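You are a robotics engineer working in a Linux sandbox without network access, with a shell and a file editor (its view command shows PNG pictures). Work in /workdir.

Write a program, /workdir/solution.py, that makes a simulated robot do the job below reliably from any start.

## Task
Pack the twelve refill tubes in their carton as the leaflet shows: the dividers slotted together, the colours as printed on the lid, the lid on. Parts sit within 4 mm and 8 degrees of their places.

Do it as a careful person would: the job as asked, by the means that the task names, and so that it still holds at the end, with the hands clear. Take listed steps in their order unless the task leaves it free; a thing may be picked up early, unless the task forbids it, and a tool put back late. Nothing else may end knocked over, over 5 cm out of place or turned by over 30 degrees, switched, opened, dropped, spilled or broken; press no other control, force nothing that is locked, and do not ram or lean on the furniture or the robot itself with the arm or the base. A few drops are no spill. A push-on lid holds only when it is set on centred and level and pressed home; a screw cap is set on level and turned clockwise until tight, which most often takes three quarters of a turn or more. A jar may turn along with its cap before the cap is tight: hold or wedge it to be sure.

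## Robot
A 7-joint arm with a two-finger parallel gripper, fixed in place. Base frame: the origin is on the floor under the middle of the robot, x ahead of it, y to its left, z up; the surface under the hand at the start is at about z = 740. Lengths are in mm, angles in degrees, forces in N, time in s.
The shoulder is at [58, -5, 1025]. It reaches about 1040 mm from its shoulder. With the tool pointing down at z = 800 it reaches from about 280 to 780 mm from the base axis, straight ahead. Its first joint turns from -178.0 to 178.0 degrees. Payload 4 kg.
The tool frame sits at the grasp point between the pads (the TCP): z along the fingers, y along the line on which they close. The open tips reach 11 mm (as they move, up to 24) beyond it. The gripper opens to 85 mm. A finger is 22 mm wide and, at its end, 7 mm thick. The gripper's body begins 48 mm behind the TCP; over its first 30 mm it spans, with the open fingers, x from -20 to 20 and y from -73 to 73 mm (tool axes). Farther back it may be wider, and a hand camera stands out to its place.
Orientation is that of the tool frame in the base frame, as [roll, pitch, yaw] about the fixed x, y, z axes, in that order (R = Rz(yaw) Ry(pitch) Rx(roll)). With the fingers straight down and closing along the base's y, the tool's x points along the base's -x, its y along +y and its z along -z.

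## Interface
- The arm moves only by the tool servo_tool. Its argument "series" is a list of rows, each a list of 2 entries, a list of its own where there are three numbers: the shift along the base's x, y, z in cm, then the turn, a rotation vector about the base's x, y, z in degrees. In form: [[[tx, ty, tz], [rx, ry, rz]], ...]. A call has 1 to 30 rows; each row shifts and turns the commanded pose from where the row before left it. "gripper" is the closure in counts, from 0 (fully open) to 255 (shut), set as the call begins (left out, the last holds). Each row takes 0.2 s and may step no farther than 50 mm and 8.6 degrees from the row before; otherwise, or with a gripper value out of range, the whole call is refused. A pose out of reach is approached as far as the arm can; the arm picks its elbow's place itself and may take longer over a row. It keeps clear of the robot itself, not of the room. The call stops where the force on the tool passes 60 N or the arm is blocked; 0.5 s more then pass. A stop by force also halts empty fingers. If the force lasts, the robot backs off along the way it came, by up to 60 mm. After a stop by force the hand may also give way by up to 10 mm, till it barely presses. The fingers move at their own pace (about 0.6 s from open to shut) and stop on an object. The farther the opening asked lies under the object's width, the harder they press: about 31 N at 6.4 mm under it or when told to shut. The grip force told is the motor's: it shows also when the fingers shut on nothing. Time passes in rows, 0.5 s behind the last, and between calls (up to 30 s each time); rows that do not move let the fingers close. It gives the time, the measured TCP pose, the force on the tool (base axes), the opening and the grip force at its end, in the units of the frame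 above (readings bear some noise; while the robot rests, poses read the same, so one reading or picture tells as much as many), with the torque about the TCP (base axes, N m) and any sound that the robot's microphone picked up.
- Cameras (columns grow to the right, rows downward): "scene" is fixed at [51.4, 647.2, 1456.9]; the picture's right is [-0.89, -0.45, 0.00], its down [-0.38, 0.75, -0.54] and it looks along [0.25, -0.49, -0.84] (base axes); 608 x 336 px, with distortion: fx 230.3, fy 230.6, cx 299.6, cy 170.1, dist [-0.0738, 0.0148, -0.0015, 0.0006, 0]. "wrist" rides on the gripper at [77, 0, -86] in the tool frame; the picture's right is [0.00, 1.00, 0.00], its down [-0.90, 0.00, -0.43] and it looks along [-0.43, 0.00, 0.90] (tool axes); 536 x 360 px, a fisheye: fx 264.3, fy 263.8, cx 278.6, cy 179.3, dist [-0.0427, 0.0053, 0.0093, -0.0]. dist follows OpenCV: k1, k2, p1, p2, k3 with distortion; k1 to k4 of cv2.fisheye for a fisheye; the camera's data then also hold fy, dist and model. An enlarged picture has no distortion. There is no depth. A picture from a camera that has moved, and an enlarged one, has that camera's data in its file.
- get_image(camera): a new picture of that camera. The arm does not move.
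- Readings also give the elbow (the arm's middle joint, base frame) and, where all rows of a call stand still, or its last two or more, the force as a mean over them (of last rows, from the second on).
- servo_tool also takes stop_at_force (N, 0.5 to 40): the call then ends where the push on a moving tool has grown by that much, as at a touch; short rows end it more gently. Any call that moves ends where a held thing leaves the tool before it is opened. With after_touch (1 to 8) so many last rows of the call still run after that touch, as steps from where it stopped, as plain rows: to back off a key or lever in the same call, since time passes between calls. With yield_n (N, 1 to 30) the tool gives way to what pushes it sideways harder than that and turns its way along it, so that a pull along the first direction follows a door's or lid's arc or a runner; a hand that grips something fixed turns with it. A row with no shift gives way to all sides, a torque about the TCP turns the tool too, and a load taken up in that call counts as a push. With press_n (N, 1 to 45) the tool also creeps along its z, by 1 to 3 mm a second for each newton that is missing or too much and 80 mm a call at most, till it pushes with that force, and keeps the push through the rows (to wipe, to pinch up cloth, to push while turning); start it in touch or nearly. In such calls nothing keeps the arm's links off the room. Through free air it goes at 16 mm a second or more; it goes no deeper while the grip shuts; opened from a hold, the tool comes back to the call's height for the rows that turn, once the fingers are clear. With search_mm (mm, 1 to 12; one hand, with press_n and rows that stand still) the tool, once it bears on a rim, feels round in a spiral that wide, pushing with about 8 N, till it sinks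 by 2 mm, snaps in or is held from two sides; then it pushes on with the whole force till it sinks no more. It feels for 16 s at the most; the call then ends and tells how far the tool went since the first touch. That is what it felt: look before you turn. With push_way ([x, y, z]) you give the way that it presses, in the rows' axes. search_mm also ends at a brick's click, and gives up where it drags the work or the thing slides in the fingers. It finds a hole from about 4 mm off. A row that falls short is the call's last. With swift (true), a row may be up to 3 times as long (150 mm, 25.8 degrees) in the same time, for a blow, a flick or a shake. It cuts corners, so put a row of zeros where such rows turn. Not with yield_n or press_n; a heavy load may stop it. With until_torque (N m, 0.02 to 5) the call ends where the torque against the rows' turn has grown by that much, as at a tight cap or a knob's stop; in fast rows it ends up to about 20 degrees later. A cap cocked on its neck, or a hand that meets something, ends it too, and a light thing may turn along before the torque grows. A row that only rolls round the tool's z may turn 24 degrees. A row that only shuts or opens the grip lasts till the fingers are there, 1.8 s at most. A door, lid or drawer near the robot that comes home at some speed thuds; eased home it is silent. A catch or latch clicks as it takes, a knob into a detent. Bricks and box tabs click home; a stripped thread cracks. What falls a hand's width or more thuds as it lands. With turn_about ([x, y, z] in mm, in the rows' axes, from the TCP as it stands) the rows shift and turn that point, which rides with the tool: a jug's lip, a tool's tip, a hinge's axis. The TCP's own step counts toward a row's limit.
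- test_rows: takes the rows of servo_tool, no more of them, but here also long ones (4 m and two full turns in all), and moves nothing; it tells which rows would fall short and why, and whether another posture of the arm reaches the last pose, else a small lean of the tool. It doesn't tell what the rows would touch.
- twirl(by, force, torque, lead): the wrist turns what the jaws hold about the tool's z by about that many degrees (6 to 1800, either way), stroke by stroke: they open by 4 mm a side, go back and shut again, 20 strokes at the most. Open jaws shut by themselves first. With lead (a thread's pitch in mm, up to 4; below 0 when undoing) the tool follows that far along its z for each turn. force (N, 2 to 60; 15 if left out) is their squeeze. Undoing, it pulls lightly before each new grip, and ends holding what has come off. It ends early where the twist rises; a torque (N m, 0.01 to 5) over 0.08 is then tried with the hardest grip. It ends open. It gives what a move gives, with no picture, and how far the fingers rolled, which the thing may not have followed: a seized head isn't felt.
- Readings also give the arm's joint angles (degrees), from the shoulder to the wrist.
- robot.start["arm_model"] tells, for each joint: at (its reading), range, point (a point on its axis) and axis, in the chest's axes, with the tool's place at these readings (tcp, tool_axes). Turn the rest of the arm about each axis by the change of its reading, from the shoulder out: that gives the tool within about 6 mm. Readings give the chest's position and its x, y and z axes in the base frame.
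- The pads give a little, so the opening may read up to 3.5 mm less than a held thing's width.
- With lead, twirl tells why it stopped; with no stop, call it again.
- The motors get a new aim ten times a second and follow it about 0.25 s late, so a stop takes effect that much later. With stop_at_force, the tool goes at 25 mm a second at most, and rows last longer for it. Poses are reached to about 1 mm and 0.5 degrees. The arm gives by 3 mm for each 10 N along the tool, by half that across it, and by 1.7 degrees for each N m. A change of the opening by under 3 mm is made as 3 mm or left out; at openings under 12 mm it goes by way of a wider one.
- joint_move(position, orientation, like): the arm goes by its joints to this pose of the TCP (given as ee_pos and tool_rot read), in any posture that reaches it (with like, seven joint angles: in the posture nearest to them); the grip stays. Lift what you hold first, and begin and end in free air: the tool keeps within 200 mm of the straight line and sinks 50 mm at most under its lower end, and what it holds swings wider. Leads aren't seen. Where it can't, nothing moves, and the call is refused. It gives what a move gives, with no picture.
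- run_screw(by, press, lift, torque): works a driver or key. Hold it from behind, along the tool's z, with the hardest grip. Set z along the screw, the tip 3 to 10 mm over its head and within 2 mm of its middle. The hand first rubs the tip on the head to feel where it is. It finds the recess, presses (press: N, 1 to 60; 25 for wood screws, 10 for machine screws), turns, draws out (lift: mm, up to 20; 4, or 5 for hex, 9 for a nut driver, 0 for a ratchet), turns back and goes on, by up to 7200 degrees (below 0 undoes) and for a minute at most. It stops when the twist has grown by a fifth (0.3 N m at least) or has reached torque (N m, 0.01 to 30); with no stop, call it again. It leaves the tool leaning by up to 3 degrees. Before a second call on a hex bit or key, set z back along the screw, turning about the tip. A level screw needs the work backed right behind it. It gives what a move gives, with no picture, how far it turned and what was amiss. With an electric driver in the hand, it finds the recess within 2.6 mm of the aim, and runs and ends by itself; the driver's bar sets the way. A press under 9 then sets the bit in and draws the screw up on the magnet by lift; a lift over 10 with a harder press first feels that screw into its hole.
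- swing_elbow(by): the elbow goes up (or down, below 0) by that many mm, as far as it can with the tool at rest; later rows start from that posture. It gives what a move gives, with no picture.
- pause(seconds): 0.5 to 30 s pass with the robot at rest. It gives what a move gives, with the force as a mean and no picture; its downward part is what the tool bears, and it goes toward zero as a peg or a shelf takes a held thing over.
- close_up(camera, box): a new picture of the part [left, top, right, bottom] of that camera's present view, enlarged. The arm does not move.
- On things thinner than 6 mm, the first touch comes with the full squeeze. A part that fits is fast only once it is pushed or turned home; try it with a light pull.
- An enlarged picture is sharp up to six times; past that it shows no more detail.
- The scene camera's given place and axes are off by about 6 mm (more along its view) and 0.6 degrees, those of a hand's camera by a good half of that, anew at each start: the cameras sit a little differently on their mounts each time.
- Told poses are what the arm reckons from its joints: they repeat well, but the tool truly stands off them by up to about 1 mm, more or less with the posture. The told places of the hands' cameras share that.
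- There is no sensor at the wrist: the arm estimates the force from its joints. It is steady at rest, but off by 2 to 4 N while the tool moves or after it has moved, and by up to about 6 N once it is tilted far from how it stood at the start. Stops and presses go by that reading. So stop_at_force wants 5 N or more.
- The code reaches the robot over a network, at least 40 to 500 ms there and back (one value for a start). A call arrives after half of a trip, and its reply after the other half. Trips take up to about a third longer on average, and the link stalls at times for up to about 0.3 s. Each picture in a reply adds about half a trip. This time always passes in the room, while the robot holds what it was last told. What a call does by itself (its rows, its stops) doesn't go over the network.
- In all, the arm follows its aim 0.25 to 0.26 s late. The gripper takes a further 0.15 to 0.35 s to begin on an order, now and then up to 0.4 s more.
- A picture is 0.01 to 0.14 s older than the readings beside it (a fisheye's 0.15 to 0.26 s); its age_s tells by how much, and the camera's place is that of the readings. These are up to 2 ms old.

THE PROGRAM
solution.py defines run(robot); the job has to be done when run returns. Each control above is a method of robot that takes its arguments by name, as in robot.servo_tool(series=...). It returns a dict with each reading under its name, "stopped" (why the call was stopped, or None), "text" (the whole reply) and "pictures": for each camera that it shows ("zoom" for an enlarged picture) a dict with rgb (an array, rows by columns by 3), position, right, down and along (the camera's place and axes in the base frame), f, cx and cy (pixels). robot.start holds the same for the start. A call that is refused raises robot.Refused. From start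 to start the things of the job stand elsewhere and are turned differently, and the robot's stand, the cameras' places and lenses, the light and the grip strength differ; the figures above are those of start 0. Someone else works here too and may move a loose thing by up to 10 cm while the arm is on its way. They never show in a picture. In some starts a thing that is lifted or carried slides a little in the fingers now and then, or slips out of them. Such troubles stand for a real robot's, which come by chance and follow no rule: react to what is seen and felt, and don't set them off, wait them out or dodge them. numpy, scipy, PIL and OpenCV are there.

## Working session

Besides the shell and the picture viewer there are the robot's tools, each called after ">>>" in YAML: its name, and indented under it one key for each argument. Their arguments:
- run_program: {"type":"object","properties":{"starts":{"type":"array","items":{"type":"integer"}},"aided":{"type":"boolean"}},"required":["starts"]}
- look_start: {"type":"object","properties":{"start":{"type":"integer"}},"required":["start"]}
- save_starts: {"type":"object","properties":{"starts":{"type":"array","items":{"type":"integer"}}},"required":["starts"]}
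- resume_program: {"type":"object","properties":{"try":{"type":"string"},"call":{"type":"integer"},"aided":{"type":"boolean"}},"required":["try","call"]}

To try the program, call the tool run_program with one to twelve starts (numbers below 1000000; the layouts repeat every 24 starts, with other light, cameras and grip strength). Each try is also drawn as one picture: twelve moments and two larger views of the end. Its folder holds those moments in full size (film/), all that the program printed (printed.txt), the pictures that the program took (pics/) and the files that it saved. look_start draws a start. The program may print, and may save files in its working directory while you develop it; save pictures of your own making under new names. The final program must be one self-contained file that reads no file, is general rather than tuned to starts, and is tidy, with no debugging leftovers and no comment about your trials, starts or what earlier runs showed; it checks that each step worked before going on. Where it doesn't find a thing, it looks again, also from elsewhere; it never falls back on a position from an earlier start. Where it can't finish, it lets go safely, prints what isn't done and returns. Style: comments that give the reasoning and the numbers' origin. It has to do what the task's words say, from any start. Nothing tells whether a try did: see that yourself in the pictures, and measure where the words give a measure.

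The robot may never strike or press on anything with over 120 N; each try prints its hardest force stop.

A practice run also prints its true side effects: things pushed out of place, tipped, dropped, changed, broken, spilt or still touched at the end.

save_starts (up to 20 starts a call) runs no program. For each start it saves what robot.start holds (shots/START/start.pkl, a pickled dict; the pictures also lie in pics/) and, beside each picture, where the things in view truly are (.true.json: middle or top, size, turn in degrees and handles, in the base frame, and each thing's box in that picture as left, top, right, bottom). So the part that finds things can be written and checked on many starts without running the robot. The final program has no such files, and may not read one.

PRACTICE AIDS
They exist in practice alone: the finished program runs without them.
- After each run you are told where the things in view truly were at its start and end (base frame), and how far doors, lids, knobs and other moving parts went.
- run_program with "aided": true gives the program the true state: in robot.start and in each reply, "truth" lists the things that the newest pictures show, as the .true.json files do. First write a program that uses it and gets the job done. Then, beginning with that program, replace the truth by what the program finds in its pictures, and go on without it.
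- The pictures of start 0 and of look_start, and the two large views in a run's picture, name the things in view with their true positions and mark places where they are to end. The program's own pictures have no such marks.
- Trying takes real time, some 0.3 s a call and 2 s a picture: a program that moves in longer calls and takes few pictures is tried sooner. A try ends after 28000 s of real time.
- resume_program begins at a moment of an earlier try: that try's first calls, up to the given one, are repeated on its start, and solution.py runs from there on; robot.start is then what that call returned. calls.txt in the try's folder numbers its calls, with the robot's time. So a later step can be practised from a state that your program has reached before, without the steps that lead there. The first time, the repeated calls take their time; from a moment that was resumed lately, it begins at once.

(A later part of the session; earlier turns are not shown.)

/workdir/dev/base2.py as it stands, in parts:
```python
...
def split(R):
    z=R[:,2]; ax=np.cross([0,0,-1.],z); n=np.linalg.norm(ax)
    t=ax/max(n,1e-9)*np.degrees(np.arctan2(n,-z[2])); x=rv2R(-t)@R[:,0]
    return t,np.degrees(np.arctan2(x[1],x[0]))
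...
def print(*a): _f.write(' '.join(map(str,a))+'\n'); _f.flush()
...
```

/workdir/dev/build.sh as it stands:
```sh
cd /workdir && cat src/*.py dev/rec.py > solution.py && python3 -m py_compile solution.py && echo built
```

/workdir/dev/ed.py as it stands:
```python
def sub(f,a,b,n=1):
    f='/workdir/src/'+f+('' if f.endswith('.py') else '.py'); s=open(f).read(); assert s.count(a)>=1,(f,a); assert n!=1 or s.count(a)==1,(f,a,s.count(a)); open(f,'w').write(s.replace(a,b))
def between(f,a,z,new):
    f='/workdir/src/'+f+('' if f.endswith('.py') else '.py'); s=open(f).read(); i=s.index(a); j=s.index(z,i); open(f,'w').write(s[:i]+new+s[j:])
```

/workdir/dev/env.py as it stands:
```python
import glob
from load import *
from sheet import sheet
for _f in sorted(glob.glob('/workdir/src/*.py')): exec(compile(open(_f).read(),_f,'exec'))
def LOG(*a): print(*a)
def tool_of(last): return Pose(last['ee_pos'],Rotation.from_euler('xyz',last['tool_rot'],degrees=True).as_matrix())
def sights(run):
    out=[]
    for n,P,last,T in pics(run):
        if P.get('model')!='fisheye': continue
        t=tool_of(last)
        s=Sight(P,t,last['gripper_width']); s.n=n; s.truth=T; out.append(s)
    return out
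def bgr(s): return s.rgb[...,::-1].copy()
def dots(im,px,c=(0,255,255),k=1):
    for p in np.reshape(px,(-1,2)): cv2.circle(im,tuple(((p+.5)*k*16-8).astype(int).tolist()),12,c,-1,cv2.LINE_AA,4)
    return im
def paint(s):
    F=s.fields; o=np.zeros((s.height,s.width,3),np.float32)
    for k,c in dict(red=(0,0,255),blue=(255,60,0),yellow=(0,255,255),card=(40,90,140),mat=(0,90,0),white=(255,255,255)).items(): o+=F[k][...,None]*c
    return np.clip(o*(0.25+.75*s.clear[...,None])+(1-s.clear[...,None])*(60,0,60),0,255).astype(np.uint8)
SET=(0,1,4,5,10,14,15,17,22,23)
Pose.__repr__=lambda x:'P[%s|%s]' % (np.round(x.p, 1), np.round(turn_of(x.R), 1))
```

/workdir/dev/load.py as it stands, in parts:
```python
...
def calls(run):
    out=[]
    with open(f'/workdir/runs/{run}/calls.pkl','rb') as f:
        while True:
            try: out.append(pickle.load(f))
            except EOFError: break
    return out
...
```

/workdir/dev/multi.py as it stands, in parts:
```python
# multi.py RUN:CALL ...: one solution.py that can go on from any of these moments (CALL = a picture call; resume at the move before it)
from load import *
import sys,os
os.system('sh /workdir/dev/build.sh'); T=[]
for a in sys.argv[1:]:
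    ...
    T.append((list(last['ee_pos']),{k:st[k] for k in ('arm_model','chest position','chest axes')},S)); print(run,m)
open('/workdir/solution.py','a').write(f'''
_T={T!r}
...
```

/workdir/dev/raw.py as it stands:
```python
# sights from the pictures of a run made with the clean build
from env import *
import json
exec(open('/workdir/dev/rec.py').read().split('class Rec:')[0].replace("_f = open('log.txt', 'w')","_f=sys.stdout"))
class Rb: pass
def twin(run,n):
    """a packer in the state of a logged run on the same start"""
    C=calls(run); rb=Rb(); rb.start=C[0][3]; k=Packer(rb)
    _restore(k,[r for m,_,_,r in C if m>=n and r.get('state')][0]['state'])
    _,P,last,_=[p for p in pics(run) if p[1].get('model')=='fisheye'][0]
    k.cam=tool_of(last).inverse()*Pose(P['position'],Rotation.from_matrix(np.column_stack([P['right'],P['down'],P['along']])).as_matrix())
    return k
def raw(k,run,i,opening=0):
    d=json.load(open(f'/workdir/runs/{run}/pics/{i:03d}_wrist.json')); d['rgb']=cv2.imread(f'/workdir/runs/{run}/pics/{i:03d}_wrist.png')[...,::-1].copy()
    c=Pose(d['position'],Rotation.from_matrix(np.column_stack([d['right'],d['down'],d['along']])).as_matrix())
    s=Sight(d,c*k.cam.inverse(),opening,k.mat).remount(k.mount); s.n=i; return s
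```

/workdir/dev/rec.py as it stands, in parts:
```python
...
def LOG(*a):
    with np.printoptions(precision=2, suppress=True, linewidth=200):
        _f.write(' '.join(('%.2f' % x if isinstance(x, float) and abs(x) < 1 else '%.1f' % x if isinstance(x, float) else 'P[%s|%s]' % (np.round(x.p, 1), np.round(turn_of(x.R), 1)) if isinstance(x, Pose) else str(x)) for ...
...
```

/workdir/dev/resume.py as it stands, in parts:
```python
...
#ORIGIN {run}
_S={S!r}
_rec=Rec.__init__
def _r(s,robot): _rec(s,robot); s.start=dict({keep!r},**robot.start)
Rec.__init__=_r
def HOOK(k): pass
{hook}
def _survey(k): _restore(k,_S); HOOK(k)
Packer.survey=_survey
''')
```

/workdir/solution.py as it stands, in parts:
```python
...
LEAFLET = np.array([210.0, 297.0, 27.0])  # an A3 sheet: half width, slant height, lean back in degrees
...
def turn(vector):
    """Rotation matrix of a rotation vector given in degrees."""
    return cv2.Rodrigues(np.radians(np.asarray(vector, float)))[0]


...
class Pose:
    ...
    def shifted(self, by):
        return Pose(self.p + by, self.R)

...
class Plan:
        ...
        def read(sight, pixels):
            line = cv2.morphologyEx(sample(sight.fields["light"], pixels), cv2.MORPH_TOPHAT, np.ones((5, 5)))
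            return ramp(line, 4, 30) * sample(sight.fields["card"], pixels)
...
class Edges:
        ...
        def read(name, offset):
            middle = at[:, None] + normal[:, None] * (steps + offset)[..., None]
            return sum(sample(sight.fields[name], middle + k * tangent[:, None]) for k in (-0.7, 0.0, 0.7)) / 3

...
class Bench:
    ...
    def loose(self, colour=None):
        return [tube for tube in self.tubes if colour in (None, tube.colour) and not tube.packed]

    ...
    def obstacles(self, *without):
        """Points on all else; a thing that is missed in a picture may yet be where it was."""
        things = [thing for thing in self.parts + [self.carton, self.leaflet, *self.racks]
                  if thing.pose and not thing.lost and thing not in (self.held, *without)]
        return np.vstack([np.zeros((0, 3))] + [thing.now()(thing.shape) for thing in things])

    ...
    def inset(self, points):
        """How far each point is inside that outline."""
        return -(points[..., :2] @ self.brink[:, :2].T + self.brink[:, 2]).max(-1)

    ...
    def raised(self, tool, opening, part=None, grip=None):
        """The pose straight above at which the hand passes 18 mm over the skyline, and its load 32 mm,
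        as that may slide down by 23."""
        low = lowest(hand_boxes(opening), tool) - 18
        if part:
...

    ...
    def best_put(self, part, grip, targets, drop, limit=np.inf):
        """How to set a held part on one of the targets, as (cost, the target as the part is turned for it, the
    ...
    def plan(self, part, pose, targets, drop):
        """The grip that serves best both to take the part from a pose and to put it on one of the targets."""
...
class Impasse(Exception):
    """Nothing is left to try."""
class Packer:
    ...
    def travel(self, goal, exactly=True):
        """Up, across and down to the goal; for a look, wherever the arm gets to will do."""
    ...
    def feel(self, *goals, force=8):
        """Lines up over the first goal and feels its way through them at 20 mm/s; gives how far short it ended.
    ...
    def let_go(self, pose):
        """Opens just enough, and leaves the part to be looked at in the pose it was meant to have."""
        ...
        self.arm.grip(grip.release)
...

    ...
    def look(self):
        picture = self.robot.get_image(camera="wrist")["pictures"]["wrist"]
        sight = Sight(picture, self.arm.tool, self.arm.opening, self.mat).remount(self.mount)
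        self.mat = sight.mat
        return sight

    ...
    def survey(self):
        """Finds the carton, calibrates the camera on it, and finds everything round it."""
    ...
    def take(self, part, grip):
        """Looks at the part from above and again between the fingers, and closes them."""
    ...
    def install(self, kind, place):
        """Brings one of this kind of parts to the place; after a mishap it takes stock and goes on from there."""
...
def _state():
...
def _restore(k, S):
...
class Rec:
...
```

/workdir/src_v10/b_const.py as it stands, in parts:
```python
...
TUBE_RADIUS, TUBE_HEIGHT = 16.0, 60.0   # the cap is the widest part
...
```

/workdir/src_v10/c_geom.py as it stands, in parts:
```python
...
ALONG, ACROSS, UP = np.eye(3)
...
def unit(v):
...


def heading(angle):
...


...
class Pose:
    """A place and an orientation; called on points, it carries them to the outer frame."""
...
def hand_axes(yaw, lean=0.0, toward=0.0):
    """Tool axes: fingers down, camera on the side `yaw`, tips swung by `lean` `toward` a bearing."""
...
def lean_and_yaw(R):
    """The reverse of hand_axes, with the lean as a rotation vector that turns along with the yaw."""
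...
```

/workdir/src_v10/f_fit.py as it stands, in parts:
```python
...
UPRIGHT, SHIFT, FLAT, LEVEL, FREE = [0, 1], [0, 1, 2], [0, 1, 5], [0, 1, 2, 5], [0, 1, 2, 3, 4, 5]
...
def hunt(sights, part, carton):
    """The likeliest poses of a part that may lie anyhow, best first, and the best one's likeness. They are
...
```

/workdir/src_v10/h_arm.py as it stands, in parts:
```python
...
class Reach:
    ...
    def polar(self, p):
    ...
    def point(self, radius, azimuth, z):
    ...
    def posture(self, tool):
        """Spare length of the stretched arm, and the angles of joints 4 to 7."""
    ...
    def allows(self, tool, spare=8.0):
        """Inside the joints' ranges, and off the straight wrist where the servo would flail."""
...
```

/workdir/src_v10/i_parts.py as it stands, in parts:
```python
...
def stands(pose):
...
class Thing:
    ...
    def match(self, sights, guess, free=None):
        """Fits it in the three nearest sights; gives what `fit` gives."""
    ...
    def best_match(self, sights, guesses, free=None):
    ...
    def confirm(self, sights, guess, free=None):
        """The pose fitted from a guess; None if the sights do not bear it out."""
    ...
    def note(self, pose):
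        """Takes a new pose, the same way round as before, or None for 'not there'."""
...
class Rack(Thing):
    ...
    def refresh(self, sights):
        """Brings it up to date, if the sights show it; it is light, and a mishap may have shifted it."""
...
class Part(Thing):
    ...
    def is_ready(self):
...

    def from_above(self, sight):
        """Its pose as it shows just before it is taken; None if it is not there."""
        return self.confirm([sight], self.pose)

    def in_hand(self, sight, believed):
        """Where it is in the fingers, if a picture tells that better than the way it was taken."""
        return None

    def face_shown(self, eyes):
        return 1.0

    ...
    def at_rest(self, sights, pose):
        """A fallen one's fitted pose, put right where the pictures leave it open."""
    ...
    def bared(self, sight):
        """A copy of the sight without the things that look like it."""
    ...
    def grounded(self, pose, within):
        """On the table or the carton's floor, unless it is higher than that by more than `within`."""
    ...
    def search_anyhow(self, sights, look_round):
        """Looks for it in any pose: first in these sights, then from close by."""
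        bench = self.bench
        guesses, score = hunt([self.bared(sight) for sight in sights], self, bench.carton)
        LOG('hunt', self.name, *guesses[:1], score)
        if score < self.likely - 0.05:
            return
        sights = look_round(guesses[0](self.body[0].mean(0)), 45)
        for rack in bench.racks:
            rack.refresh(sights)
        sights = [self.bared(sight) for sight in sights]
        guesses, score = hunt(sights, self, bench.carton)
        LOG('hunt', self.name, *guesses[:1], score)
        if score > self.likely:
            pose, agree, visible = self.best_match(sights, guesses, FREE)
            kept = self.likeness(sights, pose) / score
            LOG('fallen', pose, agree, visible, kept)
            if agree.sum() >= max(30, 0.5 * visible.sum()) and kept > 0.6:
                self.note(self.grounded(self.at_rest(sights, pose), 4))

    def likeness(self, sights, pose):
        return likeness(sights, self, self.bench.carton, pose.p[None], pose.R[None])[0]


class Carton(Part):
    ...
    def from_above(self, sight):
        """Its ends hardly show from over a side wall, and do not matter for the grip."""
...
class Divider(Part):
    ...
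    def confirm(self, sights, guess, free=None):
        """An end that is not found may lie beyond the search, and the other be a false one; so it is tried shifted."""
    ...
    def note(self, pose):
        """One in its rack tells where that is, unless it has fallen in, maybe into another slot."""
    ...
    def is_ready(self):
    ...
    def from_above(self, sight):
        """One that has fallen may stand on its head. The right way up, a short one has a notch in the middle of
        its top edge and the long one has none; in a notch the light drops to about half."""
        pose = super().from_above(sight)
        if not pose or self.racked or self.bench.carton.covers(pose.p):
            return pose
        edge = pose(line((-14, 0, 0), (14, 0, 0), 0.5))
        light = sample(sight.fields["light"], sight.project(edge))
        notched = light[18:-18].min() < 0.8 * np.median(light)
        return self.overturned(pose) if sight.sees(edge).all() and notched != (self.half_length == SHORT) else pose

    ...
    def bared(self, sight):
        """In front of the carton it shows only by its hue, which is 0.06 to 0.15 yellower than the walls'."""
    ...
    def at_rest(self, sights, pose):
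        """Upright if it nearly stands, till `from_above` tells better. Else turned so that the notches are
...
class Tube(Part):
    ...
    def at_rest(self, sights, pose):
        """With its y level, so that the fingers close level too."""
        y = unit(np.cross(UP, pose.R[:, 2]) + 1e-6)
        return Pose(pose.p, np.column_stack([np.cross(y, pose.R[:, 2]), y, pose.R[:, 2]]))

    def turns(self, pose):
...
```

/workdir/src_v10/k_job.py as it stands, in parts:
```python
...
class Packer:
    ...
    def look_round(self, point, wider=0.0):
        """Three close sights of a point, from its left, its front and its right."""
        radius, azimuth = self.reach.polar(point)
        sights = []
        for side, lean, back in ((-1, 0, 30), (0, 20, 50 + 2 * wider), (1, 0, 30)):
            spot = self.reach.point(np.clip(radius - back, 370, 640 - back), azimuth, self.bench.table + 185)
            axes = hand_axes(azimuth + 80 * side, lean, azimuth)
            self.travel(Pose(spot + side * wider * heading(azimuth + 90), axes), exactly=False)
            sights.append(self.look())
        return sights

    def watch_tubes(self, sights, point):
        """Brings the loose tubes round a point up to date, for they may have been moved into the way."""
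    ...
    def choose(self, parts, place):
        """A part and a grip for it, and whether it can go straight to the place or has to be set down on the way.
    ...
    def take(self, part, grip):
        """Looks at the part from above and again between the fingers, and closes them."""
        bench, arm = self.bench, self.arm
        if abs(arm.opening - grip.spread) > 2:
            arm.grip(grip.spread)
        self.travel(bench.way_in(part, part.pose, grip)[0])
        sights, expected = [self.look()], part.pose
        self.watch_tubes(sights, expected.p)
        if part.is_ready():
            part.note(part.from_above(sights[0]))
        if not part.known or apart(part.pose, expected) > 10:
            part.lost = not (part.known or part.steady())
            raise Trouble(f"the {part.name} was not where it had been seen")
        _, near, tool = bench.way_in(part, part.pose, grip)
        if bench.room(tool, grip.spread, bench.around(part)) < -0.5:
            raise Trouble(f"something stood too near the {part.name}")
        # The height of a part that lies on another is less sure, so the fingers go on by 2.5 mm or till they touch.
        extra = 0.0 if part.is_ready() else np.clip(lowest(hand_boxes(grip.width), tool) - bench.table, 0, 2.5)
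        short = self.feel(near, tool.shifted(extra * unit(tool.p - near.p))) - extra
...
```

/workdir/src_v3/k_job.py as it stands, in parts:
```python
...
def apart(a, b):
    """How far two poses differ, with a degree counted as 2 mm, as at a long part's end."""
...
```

```bash
cd /workdir/dev; cat ed.py; cat > p1.py <<'E'
from ed import *
sub('i_parts','''        """Looks for it in any pose: first in these sights, then from close by."""
        bench = self.bench
        guesses, score = hunt([self.bared(sight) for sight in sights], self, bench.carton)
        LOG('hunt', self.name, *guesses[:1], score)
        if score < self.likely - 0.05:
            return
        sights = look_round(guesses[0](self.body[0].mean(0)), 45)
        for rack in bench.racks:
            rack.refresh(sights)
        sights = [self.bared(sight) for sight in sights]
        guesses, score = hunt(sights, self, bench.carton)
        LOG('hunt', self.name, *guesses[:1], score)
        if score > self.likely:
            pose, agree, visible = self.best_match(sights, guesses, FREE)
            kept = self.likeness(sights, pose) / score
            LOG('fallen', pose, agree, visible, kept)
            if agree.sum() >= max(30, 0.5 * visible.sum()) and kept > 0.6:
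                self.note(self.grounded(self.at_rest(sights, pose), 4))
''','''        """Looks for it in any pose: first in these sights, then from close by."""
        guesses, score = hunt([self.bared(sight) for sight in sights], self, self.bench.carton)
        LOG('hunt', self.name, *guesses[:1], score)
        if score >= self.likely - 0.05:
            sights = look_round(guesses[0](self.body[0].mean(0)), 45)
            for rack in self.bench.racks:
                rack.refresh(sights)
            self.note(self.as_fallen(sights))

    def as_fallen(self, sights):
        """Its pose, however it lies, from close sights; None if they do not show it. A fit that has lost much of
        the likeness has slid onto other edges, unless nearly all of its own agree."""
        sights = [self.bared(sight) for sight in sights]
        guesses, score = hunt(sights, self, self.bench.carton)
        LOG('hunt', self.name, *guesses[:1], score)
        if score > self.likely:
            pose, agree, visible = self.best_match(sights, guesses, FREE)
            kept = self.likeness(sights, pose) / score
            LOG('fallen', pose, agree, visible, kept)
            if agree.sum() >= max(30, (0.5 if kept > 0.6 else 0.9) * visible.sum()):
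                return self.grounded(self.at_rest(sights, pose), 4)
        return None
''')
sub('i_parts','''        pose = super().from_above(sight)
        if not pose or self.racked''','''        if not self.is_ready():
            return self.pose
        pose = super().from_above(sight)
        if not pose or self.racked''')
sub('i_parts','''    def in_hand(self, sight, believed):
        """Only after a clear slide''','''    def from_above(self, sight):
        """From afar, a fallen one may have been placed poorly or been taken to stand; this view tells better."""
        pose = super().from_above(sight)
        if pose:
            return pose
        pose = self.as_fallen([sight])
        return pose if pose and not stands(pose) and np.linalg.norm(pose.p - self.pose.p) < TUBE_HEIGHT else None

    def in_hand(self, sight, believed):
        """Only after a clear slide''')
sub('i_parts','''        """With its y level, so that the fingers close level too."""
        y = unit(np.cross(UP, pose.R[:, 2]) + 1e-6)
        return Pose(pose.p, np.column_stack([np.cross(y, pose.R[:, 2]), y, pose.R[:, 2]]))
''','''        """With its y level, so that the fingers close level too; and flat on the table if it is within 8 mm of
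        that, as nothing that it could lie on is so low."""
        flat = abs(pose.tilt - 90) < 15 and pose.p[2] < self.bench.table + TUBE_RADIUS + 8
        z = unit(pose.R[:, 2] * (1, 1, not flat))
        y = unit(np.cross(UP, z) + 1e-6)
        return self.grounded(Pose(pose.p, np.column_stack([np.cross(y, z), y, z])), 8 * flat)
''')
sub('k_job','''        if part.is_ready():
            part.note(part.from_above(sights[0]))
        if not part.known or apart''','''        part.note(part.from_above(sights[0]))
        if not part.known or apart''')
sub('k_job','''        """Three close sights of a point, from its left, its front and its right."""
        radius, azimuth = self.reach.polar(point)
        sights = []
        for side, lean, back in ((-1, 0, 30), (0, 20, 50 + 2 * wider), (1, 0, 30)):
''','''        """Three close sights of a point, from its left, its front and its right. The hand stays short of the
        leaflet; from the front it sees only 800 mm out unless it leans farther."""
        radius, azimuth = self.reach.polar(point)
        outward, sights = np.interp(radius, (720, 860), (20, 40)), []
        for side, lean, back in ((-1, 0, 30), (0, outward, 50 + 2 * wider), (1, 0, 30)):
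''')
E
PYTHONPATH=. python3 p1.py; cat > t85.py <<'E'
from raw import *
k=twin('078_start1040',185); b=k.bench
for r in (500,590):
  for lean in (20,30,35,40,45):
    t=Pose(k.reach.point(r,30,b.table+185),hand_axes(30,lean,30)); s=raw(k,'077_start1040',230)
    cam=(t*k.cam); a=np.degrees(np.arctan2(cam.R[:2,2]@heading(30)[:2],-cam.R[2,2]))
    print(r,lean,np.round(k.reach.posture(t)),k.reach.allows(t),'cam r',round(k.reach.polar(cam.p)[0]),'far',round(k.reach.polar(cam.p)[0]+(cam.p[2]-756)*np.tan(np.radians(a+39))))
E
python3 t85.py; cat ../runs/0[5-7]*/log.txt | grep '^fallen' | python3 -c "
import sys,re,numpy as np
n=0
for l in sys.stdin:
    m=re.match(r'fallen (P\[.*?\]\]) \[(.*?)\] \[(.*?)\] (\S+)',l)
    if not m: continue
    a,v=(np.array(x.split(),int) for x in m.group(2,3)); n+=1
    if float(m[4])<=0.6 and a.sum()>=max(30,0.75*v.sum()): print(l.strip(), round(a.sum()/v.sum(),2))
print(n)"
```

```text
def sub(f,a,b,n=1):
    f='/workdir/src/'+f+('' if f.endswith('.py') else '.py'); s=open(f).read(); assert s.count(a)>=1,(f,a); assert n!=1 or s.count(a)==1,(f,a,s.count(a)); open(f,'w').write(s.replace(a,b))
def between(f,a,z,new):
    f='/workdir/src/'+f+('' if f.endswith('.py') else '.py'); s=open(f).read(); i=s.index(a); j=s.index(z,i); open(f,'w').write(s[:i]+new+s[j:])
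mount [ 4.16  0.76 -4.98  0.26 -0.18  0.11] P[[408.  492.6 741.7]|[  0.    0.  134.8]]
500 20 [296. 108.   0.  31.   0.] True cam r 542 far 728
500 30 [350. 119.   0.  13.   0.] False cam r 523 far 794
500 35 [377. 124.   0.   4.   0.] False cam r 513 far 838
500 40 [404. 129. 180.   6. 180.] False cam r 503 far 892
500 45 [ 429.  134.  180.   17. -180.] False cam r 493 far 963
590 20 [214.  91.   0.  38.   0.] True cam r 632 far 818
590 30 [268. 103.   0.  20.   0.] True cam r 613 far 884
590 35 [294. 108.   0.  10.   0.] False cam r 603 far 928
590 40 [320. 113.   0.   1.   0.] False cam r 593 far 982
590 45 [ 345.  118.  180.    9. -180.] False cam r 583 far 1053
fallen P[[243.7 741.3 795.4]|[ 17.4  45.9 132.4]] [12 12 11 10 10  8 12 12  1  0  0  0] [12 12 12 12 12  9 12 12  4  0  0  0] 0.56 0.91
fallen P[[233.3 501.3 802.7]|[ 6.4  5.2 54.5]] [36 48 11 18] [56 48 22 22] 0.19 0.76
fallen P[[157.9 393.3 801.9]|[ 5.5  4.8 55.4]] [35 46  7 17] [48 48 20 22] 0.21 0.76
fallen P[[231.7 499.2 804.3]|[ 8.2  3.7 54.7]] [51 48 13 12] [63 48 22 22] 0.23 0.8
fallen P[[273.8 412.  772.8]|[ 17.3  -8.1 -45. ]] [68 20  4  5] [68 24 16 11] -0.01 0.82
fallen P[[330.3 428.7 771.1]|[ 17.5  -6.8 -42. ]] [48  9 10  4] [48 24 11 11] -0.92 0.76
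fallen P[[447.3 468.1 789.5]|[-10.7 -24.  131.5]] [37 24  6  6] [48 24 11 11] 0.47 0.78
fallen P[[459.3 454.3 792. ]|[ 26.7 -10.  -46. ]] [34 24  9  4] [48 24 10 10] 0.44 0.77
439
```

```bash
cd /workdir/dev; cat > p2.py <<'E'
from ed import *
between('k_job','''        """Three close sights of a point''','''            axes = hand_axes(azimuth + 80''','''        """Three close sights of a point, from its left, its front and its right. At 610 mm the hand is still
        short of the leaflet; from there it sees 840 mm out, or 900 at the 30 degrees' lean that the wrist allows."""
        radius, azimuth = self.reach.polar(point)
        outward, sights = np.interp(radius, (750, 820), (20, 30)), []
        for side, lean, back in ((-1, 0, 30), (0, outward, 50 + 2 * wider), (1, 0, 30)):
            spot = self.reach.point(np.clip(radius - back, 370, 610), azimuth, self.bench.table + 185)
''')
E
PYTHONPATH=. python3 p2.py; grep -n "def look_round" -A12 ../src/k_job.py
cat > t86.py <<'E'
from raw import *
R='077_start1040'; k=twin('078_start1040',185); b=k.bench
S={i:raw(k,R,i) for i in (230,233,235,237,239,241,246)}; S[278]=raw(k,R,278,48)
b.carton.note(b.carton.confirm([S[230],S[235]],b.carton.pose))
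t=[t for t in b.tubes if t.colour=='red' and t.pose.p[0]>700][0]; t.packed=False
t.note(Pose((748.9,459,771.7))); k.watch_tubes([S[278]],t.pose.p); t.note(t.from_above(S[278])); print('A',t.known,t.pose,t.pose.tilt)
e=t.pose; k.watch_tubes([S[278]],t.pose.p); t.note(t.from_above(S[278])); print('B',t.known,t.pose,apart(e,t.pose))
print('C',t.as_fallen([S[i] for i in (246,239,241)]))
for o in b.tubes:
    if o is not t and o.colour=='red' and not o.packed: o.packed=False
part,grip,direct=k.choose([t],Tube.places[1]); print(direct,lean_and_yaw((t.pose*grip).R))
R='077_start1034'; k=twin('078_start1034',250); b=k.bench
S={i:raw(k,R,i,0) for i in (306,308,315,317,319)}; S[323]=raw(k,R,323,48)
t=[t for t in b.tubes if t.colour=='blue' and not t.packed][0]
t.note(t.as_fallen([S[i] for i in (315,317,319)])); print('D',t.known,t.pose,t.pose.tilt); e=t.pose
t.note(t.from_above(S[323])); print('E',t.known,t.pose,apart(e,t.pose)); print('F',t.as_fallen([S[323]]))
E
python3 t86.py | grep -v "^  fit" ; python3 t86.py | grep -B1 "^[BE]"
```

```text
119:    def look_round(self, point, wider=0.0):
120-        """Three close sights of a point, from its left, its front and its right. At 610 mm the hand is still
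121-        short of the leaflet; from there it sees 840 mm out, or 900 at the 30 degrees' lean that the wrist allows."""
122-        radius, azimuth = self.reach.polar(point)
123-        outward, sights = np.interp(radius, (750, 820), (20, 30)), []
124-        for side, lean, back in ((-1, 0, 30), (0, outward, 50 + 2 * wider), (1, 0, 30)):
125-            spot = self.reach.point(np.clip(radius - back, 370, 610), azimuth, self.bench.table + 185)
126-            axes = hand_axes(azimuth + 80 * side, lean, azimuth)
127-            self.travel(Pose(spot + side * wider * heading(azimuth + 90), axes), exactly=False)
128-            sights.append(self.look())
129-        return sights
130-
131-    def watch_tubes(self, sights, point):
mount [ 4.16  0.76 -4.98  0.26 -0.18  0.11] P[[408.  492.6 741.7]|[  0.    0.  134.8]]
hunt red tube P[[755.  473.8 770.1]|[ 83.8  58.6 -89.5]] 0.7692307829856873
fallen P[[754.5 474.4 758. ]|[ 85.1  60.4 -87.5]] [17 17 14] [17 17 14] 1.0
A True P[[754.5 474.4 757.7]|[ 85.6  57.1 -85.6]] 90.0
B True P[[754.5 474.3 757.7]|[ 85.5  57.1 -85.5]] 0.17786567563965983
hunt red tube P[[759.  478.5 757.4]|[ 90.   49.3 -72.1]] 0.45586850549723235
fallen P[[758.  476.6 754.5]|[ 87.8  44.6 -76.7]] [37 35 25] [37 35 28] 0.563647520502168
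C P[[758.  476.6 757.7]|[ 85.6  57.  -85.6]]
plan red tube P[[754.5 474.3 757.7]|[ 85.5  57.1 -85.5]] 8.760257323499268 [-0. 50.  0.] [-13.38   0.    23.22]
False (array([ -0., -40.,   0.]), 67.4497380213229)
mount [ 2.97  2.97 -3.96  0.35 -0.15 -0.14] P[[336.  458.8 739.8]|[ 0.   0.  28.1]]
hunt blue tube P[[393.3 341.  762.9]|[ 95.5  39.8 -67.6]] 0.6889686584472656
fallen P[[391.9 340.2 759.6]|[ 96.2  25.6 -61.1]] [45 32 28] [55 51 42] 0.8038107354838352
D True P[[391.9 340.2 755.8]|[ 50.2 -79.5  50.2]] 90.0
hunt blue tube P[[390.  339.3 755. ]|[ 95.2  43.1 -81.6]] 0.7433303905095163
fallen P[[390.5 337.6 748.3]|[ 85.6  42.  -82.2]] [17 17 13] [17 17 14] 0.6389681578175703
E True P[[390.5 337.6 755.8]|[ 49.9 -79.6  49.9]] 3.6493075567375097
hunt blue tube P[[390.  339.3 755. ]|[ 95.2  43.1 -81.6]] 0.7433303905095163
fallen P[[390.5 337.6 748.3]|[ 85.6  42.  -82.2]] [17 17 13] [17 17 14] 0.6389681578175703
F P[[390.5 337.6 755.8]|[ 87.8  55.1 -87.8]]
  fit red tube [-0. -0.  0.] [-0.  0.  0.] [16 17 14] [17 17 14] True
B True P[[754.5 474.3 757.7]|[ 85.5  57.1 -85.5]] 0.17786567563965983
--
fallen P[[390.5 337.6 748.3]|[ 85.6  42.  -82.2]] [17 17 13] [17 17 14] 0.6389681578175703
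E True P[[390.5 337.6 755.8]|[ 49.9 -79.6  49.9]] 3.6493075567375097
```

```bash
cd /workdir/dev; cat > res1040.py <<'E'
from raw import *
import re
R='077_start1040'
G=[int(l.split()[0]) for l in open(f'/workdir/runs/{R}/calls.txt') if 'get_image' in l]
I=sorted(int(f.split('/')[-1].split('_')[0]) for f in glob.glob(f'/workdir/runs/{R}/pics/*_wrist.png'))[1:]
call=G[I.index(230)]-1; print('resume at',call)
L=open('/workdir/runs/078_start1040/log.txt').read(); n=int(re.findall(r'#(\d+) get_image',L[L.index('TAKE red tube P[[779.8'):])[0])
k=twin('078_start1040',n); b=k.bench
t=[t for t in b.tubes if t.colour=='red' and t.pose.p[0]>700][0]; t.pose=t.pose.shifted(UP*60); t.known=False; t.lost=True
print([(t.name,t.packed) for t in b.tubes]); S=_state(); st=calls('078_start1040')[0][3]
os.system('sh /workdir/dev/build.sh')
open('/workdir/solution.py','a').write(f'''
_S={S!r}
_rec=Rec.__init__
def _r(s,robot):
    _rec(s,robot); s.start=dict({ {k:st[k] for k in ('arm_model','chest position','chest axes')}!r},**robot.start)
Rec.__init__=_r
def _survey(k): _restore(k,_S)
Packer.survey=_survey
''')
E
python3 res1040.py
cat > far.py <<'E'

# ======== development only: lets tubes fall far out, to practise the recovery
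def _pack(k):
    b, arm = k.bench, k.arm
    k.survey()
    rng = np.random.default_rng(int(k.robot.start['pictures']['wrist']['rgb'].sum() % 10000) + SEED)
    for place in (Tube.places[0], Tube.places[5], Tube.places[8]):
        for _ in range(3000):
            near_leaflet = b.leaflet.pose and rng.random() < 0.7
            if near_leaflet: spot = b.leaflet.pose([rng.choice([-1, 1]) * (LEAFLET[0] + rng.uniform(45, 110)), rng.uniform(-60, 40), 0]) if rng.random() < 0.6 else b.leaflet.pose([rng.uniform(-1, 1) * LEAFLET[0], -rng.uniform(50, 80), 0])
            else: spot = k.reach.point(rng.uniform(700, 830), k.reach.polar(b.carton.pose.p)[1] + rng.uniform(-45, 20), 0)
            spot[2] = b.table
            r, az = k.reach.polar(spot)
            tubes = [t for t in b.loose() if t.known and stands(t.pose)]
            tube = tubes[rng.integers(len(tubes))]
            if not 690 < r < 840 or b.inset(spot) < 50 or cKDTree(b.obstacles(tube)[:, :2]).query(spot[:2])[0] < 40: continue
            target = b.grounded(Pose(spot, turn((0, 0, rng.uniform(0, 360))) @ turn((0, 42, 0)))) if 0 else tube.grounded(Pose(spot, turn((0, 0, rng.uniform(0, 360))) @ turn((0, 42, 0))), np.inf)
            grip = b.plan(tube, tube.pose, [target], 9.0)
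            if grip: break
        try:
            k.take(tube, grip)
            _, target, h = b.best_put(tube, b.grip, [target], 9.0)
            k.travel(b.raised(target * b.grip, b.grip.width, tube, b.grip))
            k.feel((target * b.grip).shifted(UP * (h + 3)))
            k.let_go(target)
            LOG('DROP', tube.name, target, r)
            tube.pose, tube.lost = target.shifted(np.append(rng.uniform(-40, 40, 2), 60)), True
            arm.grip(0)
        except Trouble as t: print('harness', t)
        n = k.robot.n
        k.install([tube], place)
        print('RECOVERED', tube.name, round(r), k.robot.n - n)
Packer.pack = _pack
_ga = Rec.__getattr__
def _lim(s, name):
    if s.n > 420 and name == 'get_image': raise Impasse('LIMIT')
    return _ga(s, name)
Rec.__getattr__ = _lim
def _run2(robot, _r=run):
    import builtins
    out = []
    old = builtins.print
    builtins.print = lambda *a: out.append(' '.join(map(str, a)))
    try: _r(robot)
    finally:
        builtins.print = old
        print(' | '.join(l for l in out if not l.startswith('Not packed')))
run = _run2
E
cat > h3.sh <<'E'
cd /workdir; sh dev/build.sh; sed "s/SEED/${1:-0}/" dev/far.py >> solution.py; python3 -c "import ast;ast.parse(open('solution.py').read())"
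E
```

```text
resume at 194
mount [ 4.16  0.76 -4.98  0.26 -0.18  0.11] P[[407.7 493.2 741.7]|[  0.    0.  134.8]]
[('red tube', False), ('red tube', False), ('red tube', True), ('red tube', False), ('blue tube', False), ('blue tube', False), ('blue tube', True), ('blue tube', False), ('yellow tube', True), ('yellow tube', False), ('yellow tube', True), ('yellow tube', False)]Traceback (most recent call last):
  File "/workdir/dev/res1040.py", line 10, in <module>
    print([(t.name,t.packed) for t in b.tubes]); S=_state(); st=calls('078_start1040')[0][3]
                                                   ^^^^^^
NameError: name '_state' is not defined
```

```bash
cd /workdir/dev; sed -i 's/S=_state()/import raw as _raw; S=_raw._state()/' res1040.py; python3 res1040.py; sed -n 192,196p ../runs/077_start1040/calls.txt; tail -3 ../solution.py | cut -c1-100
```

```text
resume at 194
mount [ 4.16  0.76 -4.98  0.26 -0.18  0.11] P[[407.7 493.2 741.7]|[  0.    0.  134.8]]
built
[('red tube', False), ('red tube', False), ('red tube', True), ('red tube', False), ('blue tube', False), ('blue tube', False), ('blue tube', True), ('blue tube', False), ('yellow tube', True), ('yellow tube', False), ('yellow tube', True), ('yellow tube', False)]
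192 385.3 s servo_tool
193 388.4 s servo_tool
194 391.6 s servo_tool
195 391.9 s get_image
196 398.3 s servo_tool
Rec.__init__=_r
def _survey(k): _restore(k,_S)
Packer.survey=_survey
```

>>> resume_program:
  try: "077_start1040"
  call: 194
  aided: true

```text
start 1040: the program ran to its end; ended at 819 s after 204 calls; force stops 0; side effects: none; picture: runs/079_start1040/film.png
truly, at the start (base frame, mm): tube carton middle [406.0, 492.0, 775.0], turned -45.0 degrees; short divider middle [80.0, 635.0, 770.0], turned 19.0 degrees; short divider middle [91.0, 605.0, 770.0], turned 19.0 degrees; short divider middle [102.0, 575.0, 770.0], turned 19.0 degrees; short divider middle [112.0, 545.0, 770.0], turned 19.0 degrees; short divider middle [123.0, 515.0, 770.0], turned 19.0 degrees; long divider middle [184.0, 671.0, 770.0], turned -47.0 degrees; red refill tube middle [505.0, 546.0, 770.0], turned 155.0 degrees; blue refill tube middle [504.0, 147.0, 770.0], turned 178.0 degrees; yellow refill tube middle [307.0, 419.0, 770.0], turned -172.0 degrees; yellow refill tube middle [601.0, 75.0, 770.0], turned -77.0 degrees; red refill tube middle [259.0, 377.0, 770.0], turned 58.0 degrees; blue refill tube middle [679.0, 284.0, 770.0], turned 156.0 degrees; blue refill tube middle [438.0, 301.0, 770.0], turned -49.0 degrees; red refill tube middle [586.0, 284.0, 770.0], turned 18.0 degrees; yellow refill tube middle [532.0, 234.0, 770.0], turned 8.0 degrees
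truly, at the end (base frame, mm): tube carton middle [408.0, 491.0, 775.0], turned -46.0 degrees; tube carton lid middle [409.0, 491.0, 812.0], turned 134.0 degrees; leaflet middle [597.0, 668.0, 873.0], turned -44.0 degrees; long divider holder middle [184.0, 672.0, 752.0], turned -48.0 degrees; short divider holder middle [101.0, 575.0, 752.0], turned 19.0 degrees
Again: the blue tube was not where it had been seen
Again: the red tube slipped out of the fingers
Packed.
```

```bash
cd /workdir; cp -r src src_v11; grep -v "^  fit\|^  #" runs/079_start1040/log.txt | cut -c1-150 | head -24; sh dev/h3.sh 1
```

```text
mount [ 4.16  0.76 -4.98  0.26 -0.18  0.11] P[[407.7 493.2 741.7]|[  0.    0.  134.8]]
search carton P[[409.7 491.6 741.7]|[  0.   0. 135.]] 0.66
hunt red tube P[[751.2 470.2 767.5]|[112.1  47.8 -42.3]] 0.47
hunt red tube P[[752.  472.5 766.6]|[ 78.8 105.6 -77.3]] 0.47
fallen P[[756.  475.1 756.9]|[ 80.8  63.3 -94.1]] [37 35 28] [37 35 28] 0.67
plan red tube P[[756.  475.1 757.7]|[ 85.9  56.8 -85.9]] 7.3 [-0. 50.  0.] [-13.38   0.    23.22]
TAKE red tube P[[756.  475.1 757.7]|[ 85.9  56.8 -85.9]] False
SET DOWN red tube P[[403.4 212.2 771.7]|[  0.   0. 170.]] 0.00
way fault [2.5, 9.1, 9.9, 6.7, 11.2, 17.9, 11.0, 6.7, 18.4, 20.9, 10.6, 18.5, 7.1, 20.1, 17.6, 10.1, 20.2, 19.8, 17.8, 19.8]
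plan red tube P[[506.  546.  771.7]|[0. 0. 0.]] 8.7 [  0. -10.   0.] [-2.62 -3.12 25.11]
TAKE red tube P[[506.  546.  771.7]|[0. 0. 0.]] True
HELD 39 red tube P[[378.8 553.6 873.7]|[  0.1  -0.  -45.3]]
left red tube 12.0 12.5
has left 357 0.0
placed [-0.63  0.15  0.  ]
plan blue tube P[[504.1 147.4 771.7]|[0. 0. 0.]] 15.1 [0. 0. 0.] [ 0.    0.   25.46]
TAKE blue tube P[[504.1 147.4 771.7]|[0. 0. 0.]] True
HELD 55 blue tube P[[347.8 585.6 873.8]|[  0.1  -0.1 114. ]]
in hand [ -0.74  -1.93 -17.7 ] [0. 0. 0.]
HELD 57 blue tube P[[347.9 585.3 873.2]|[ -0.3   0.3 104.5]]
left blue tube 12.0 10.6
has left 38 0.0
placed [ 0.96 -1.07  0.  ]
plan blue tube P[[440.6 298.7 771.7]|[0. 0. 0.]] 15.3 [0. 0. 0.] [ 0.    0.   25.46]
built
```

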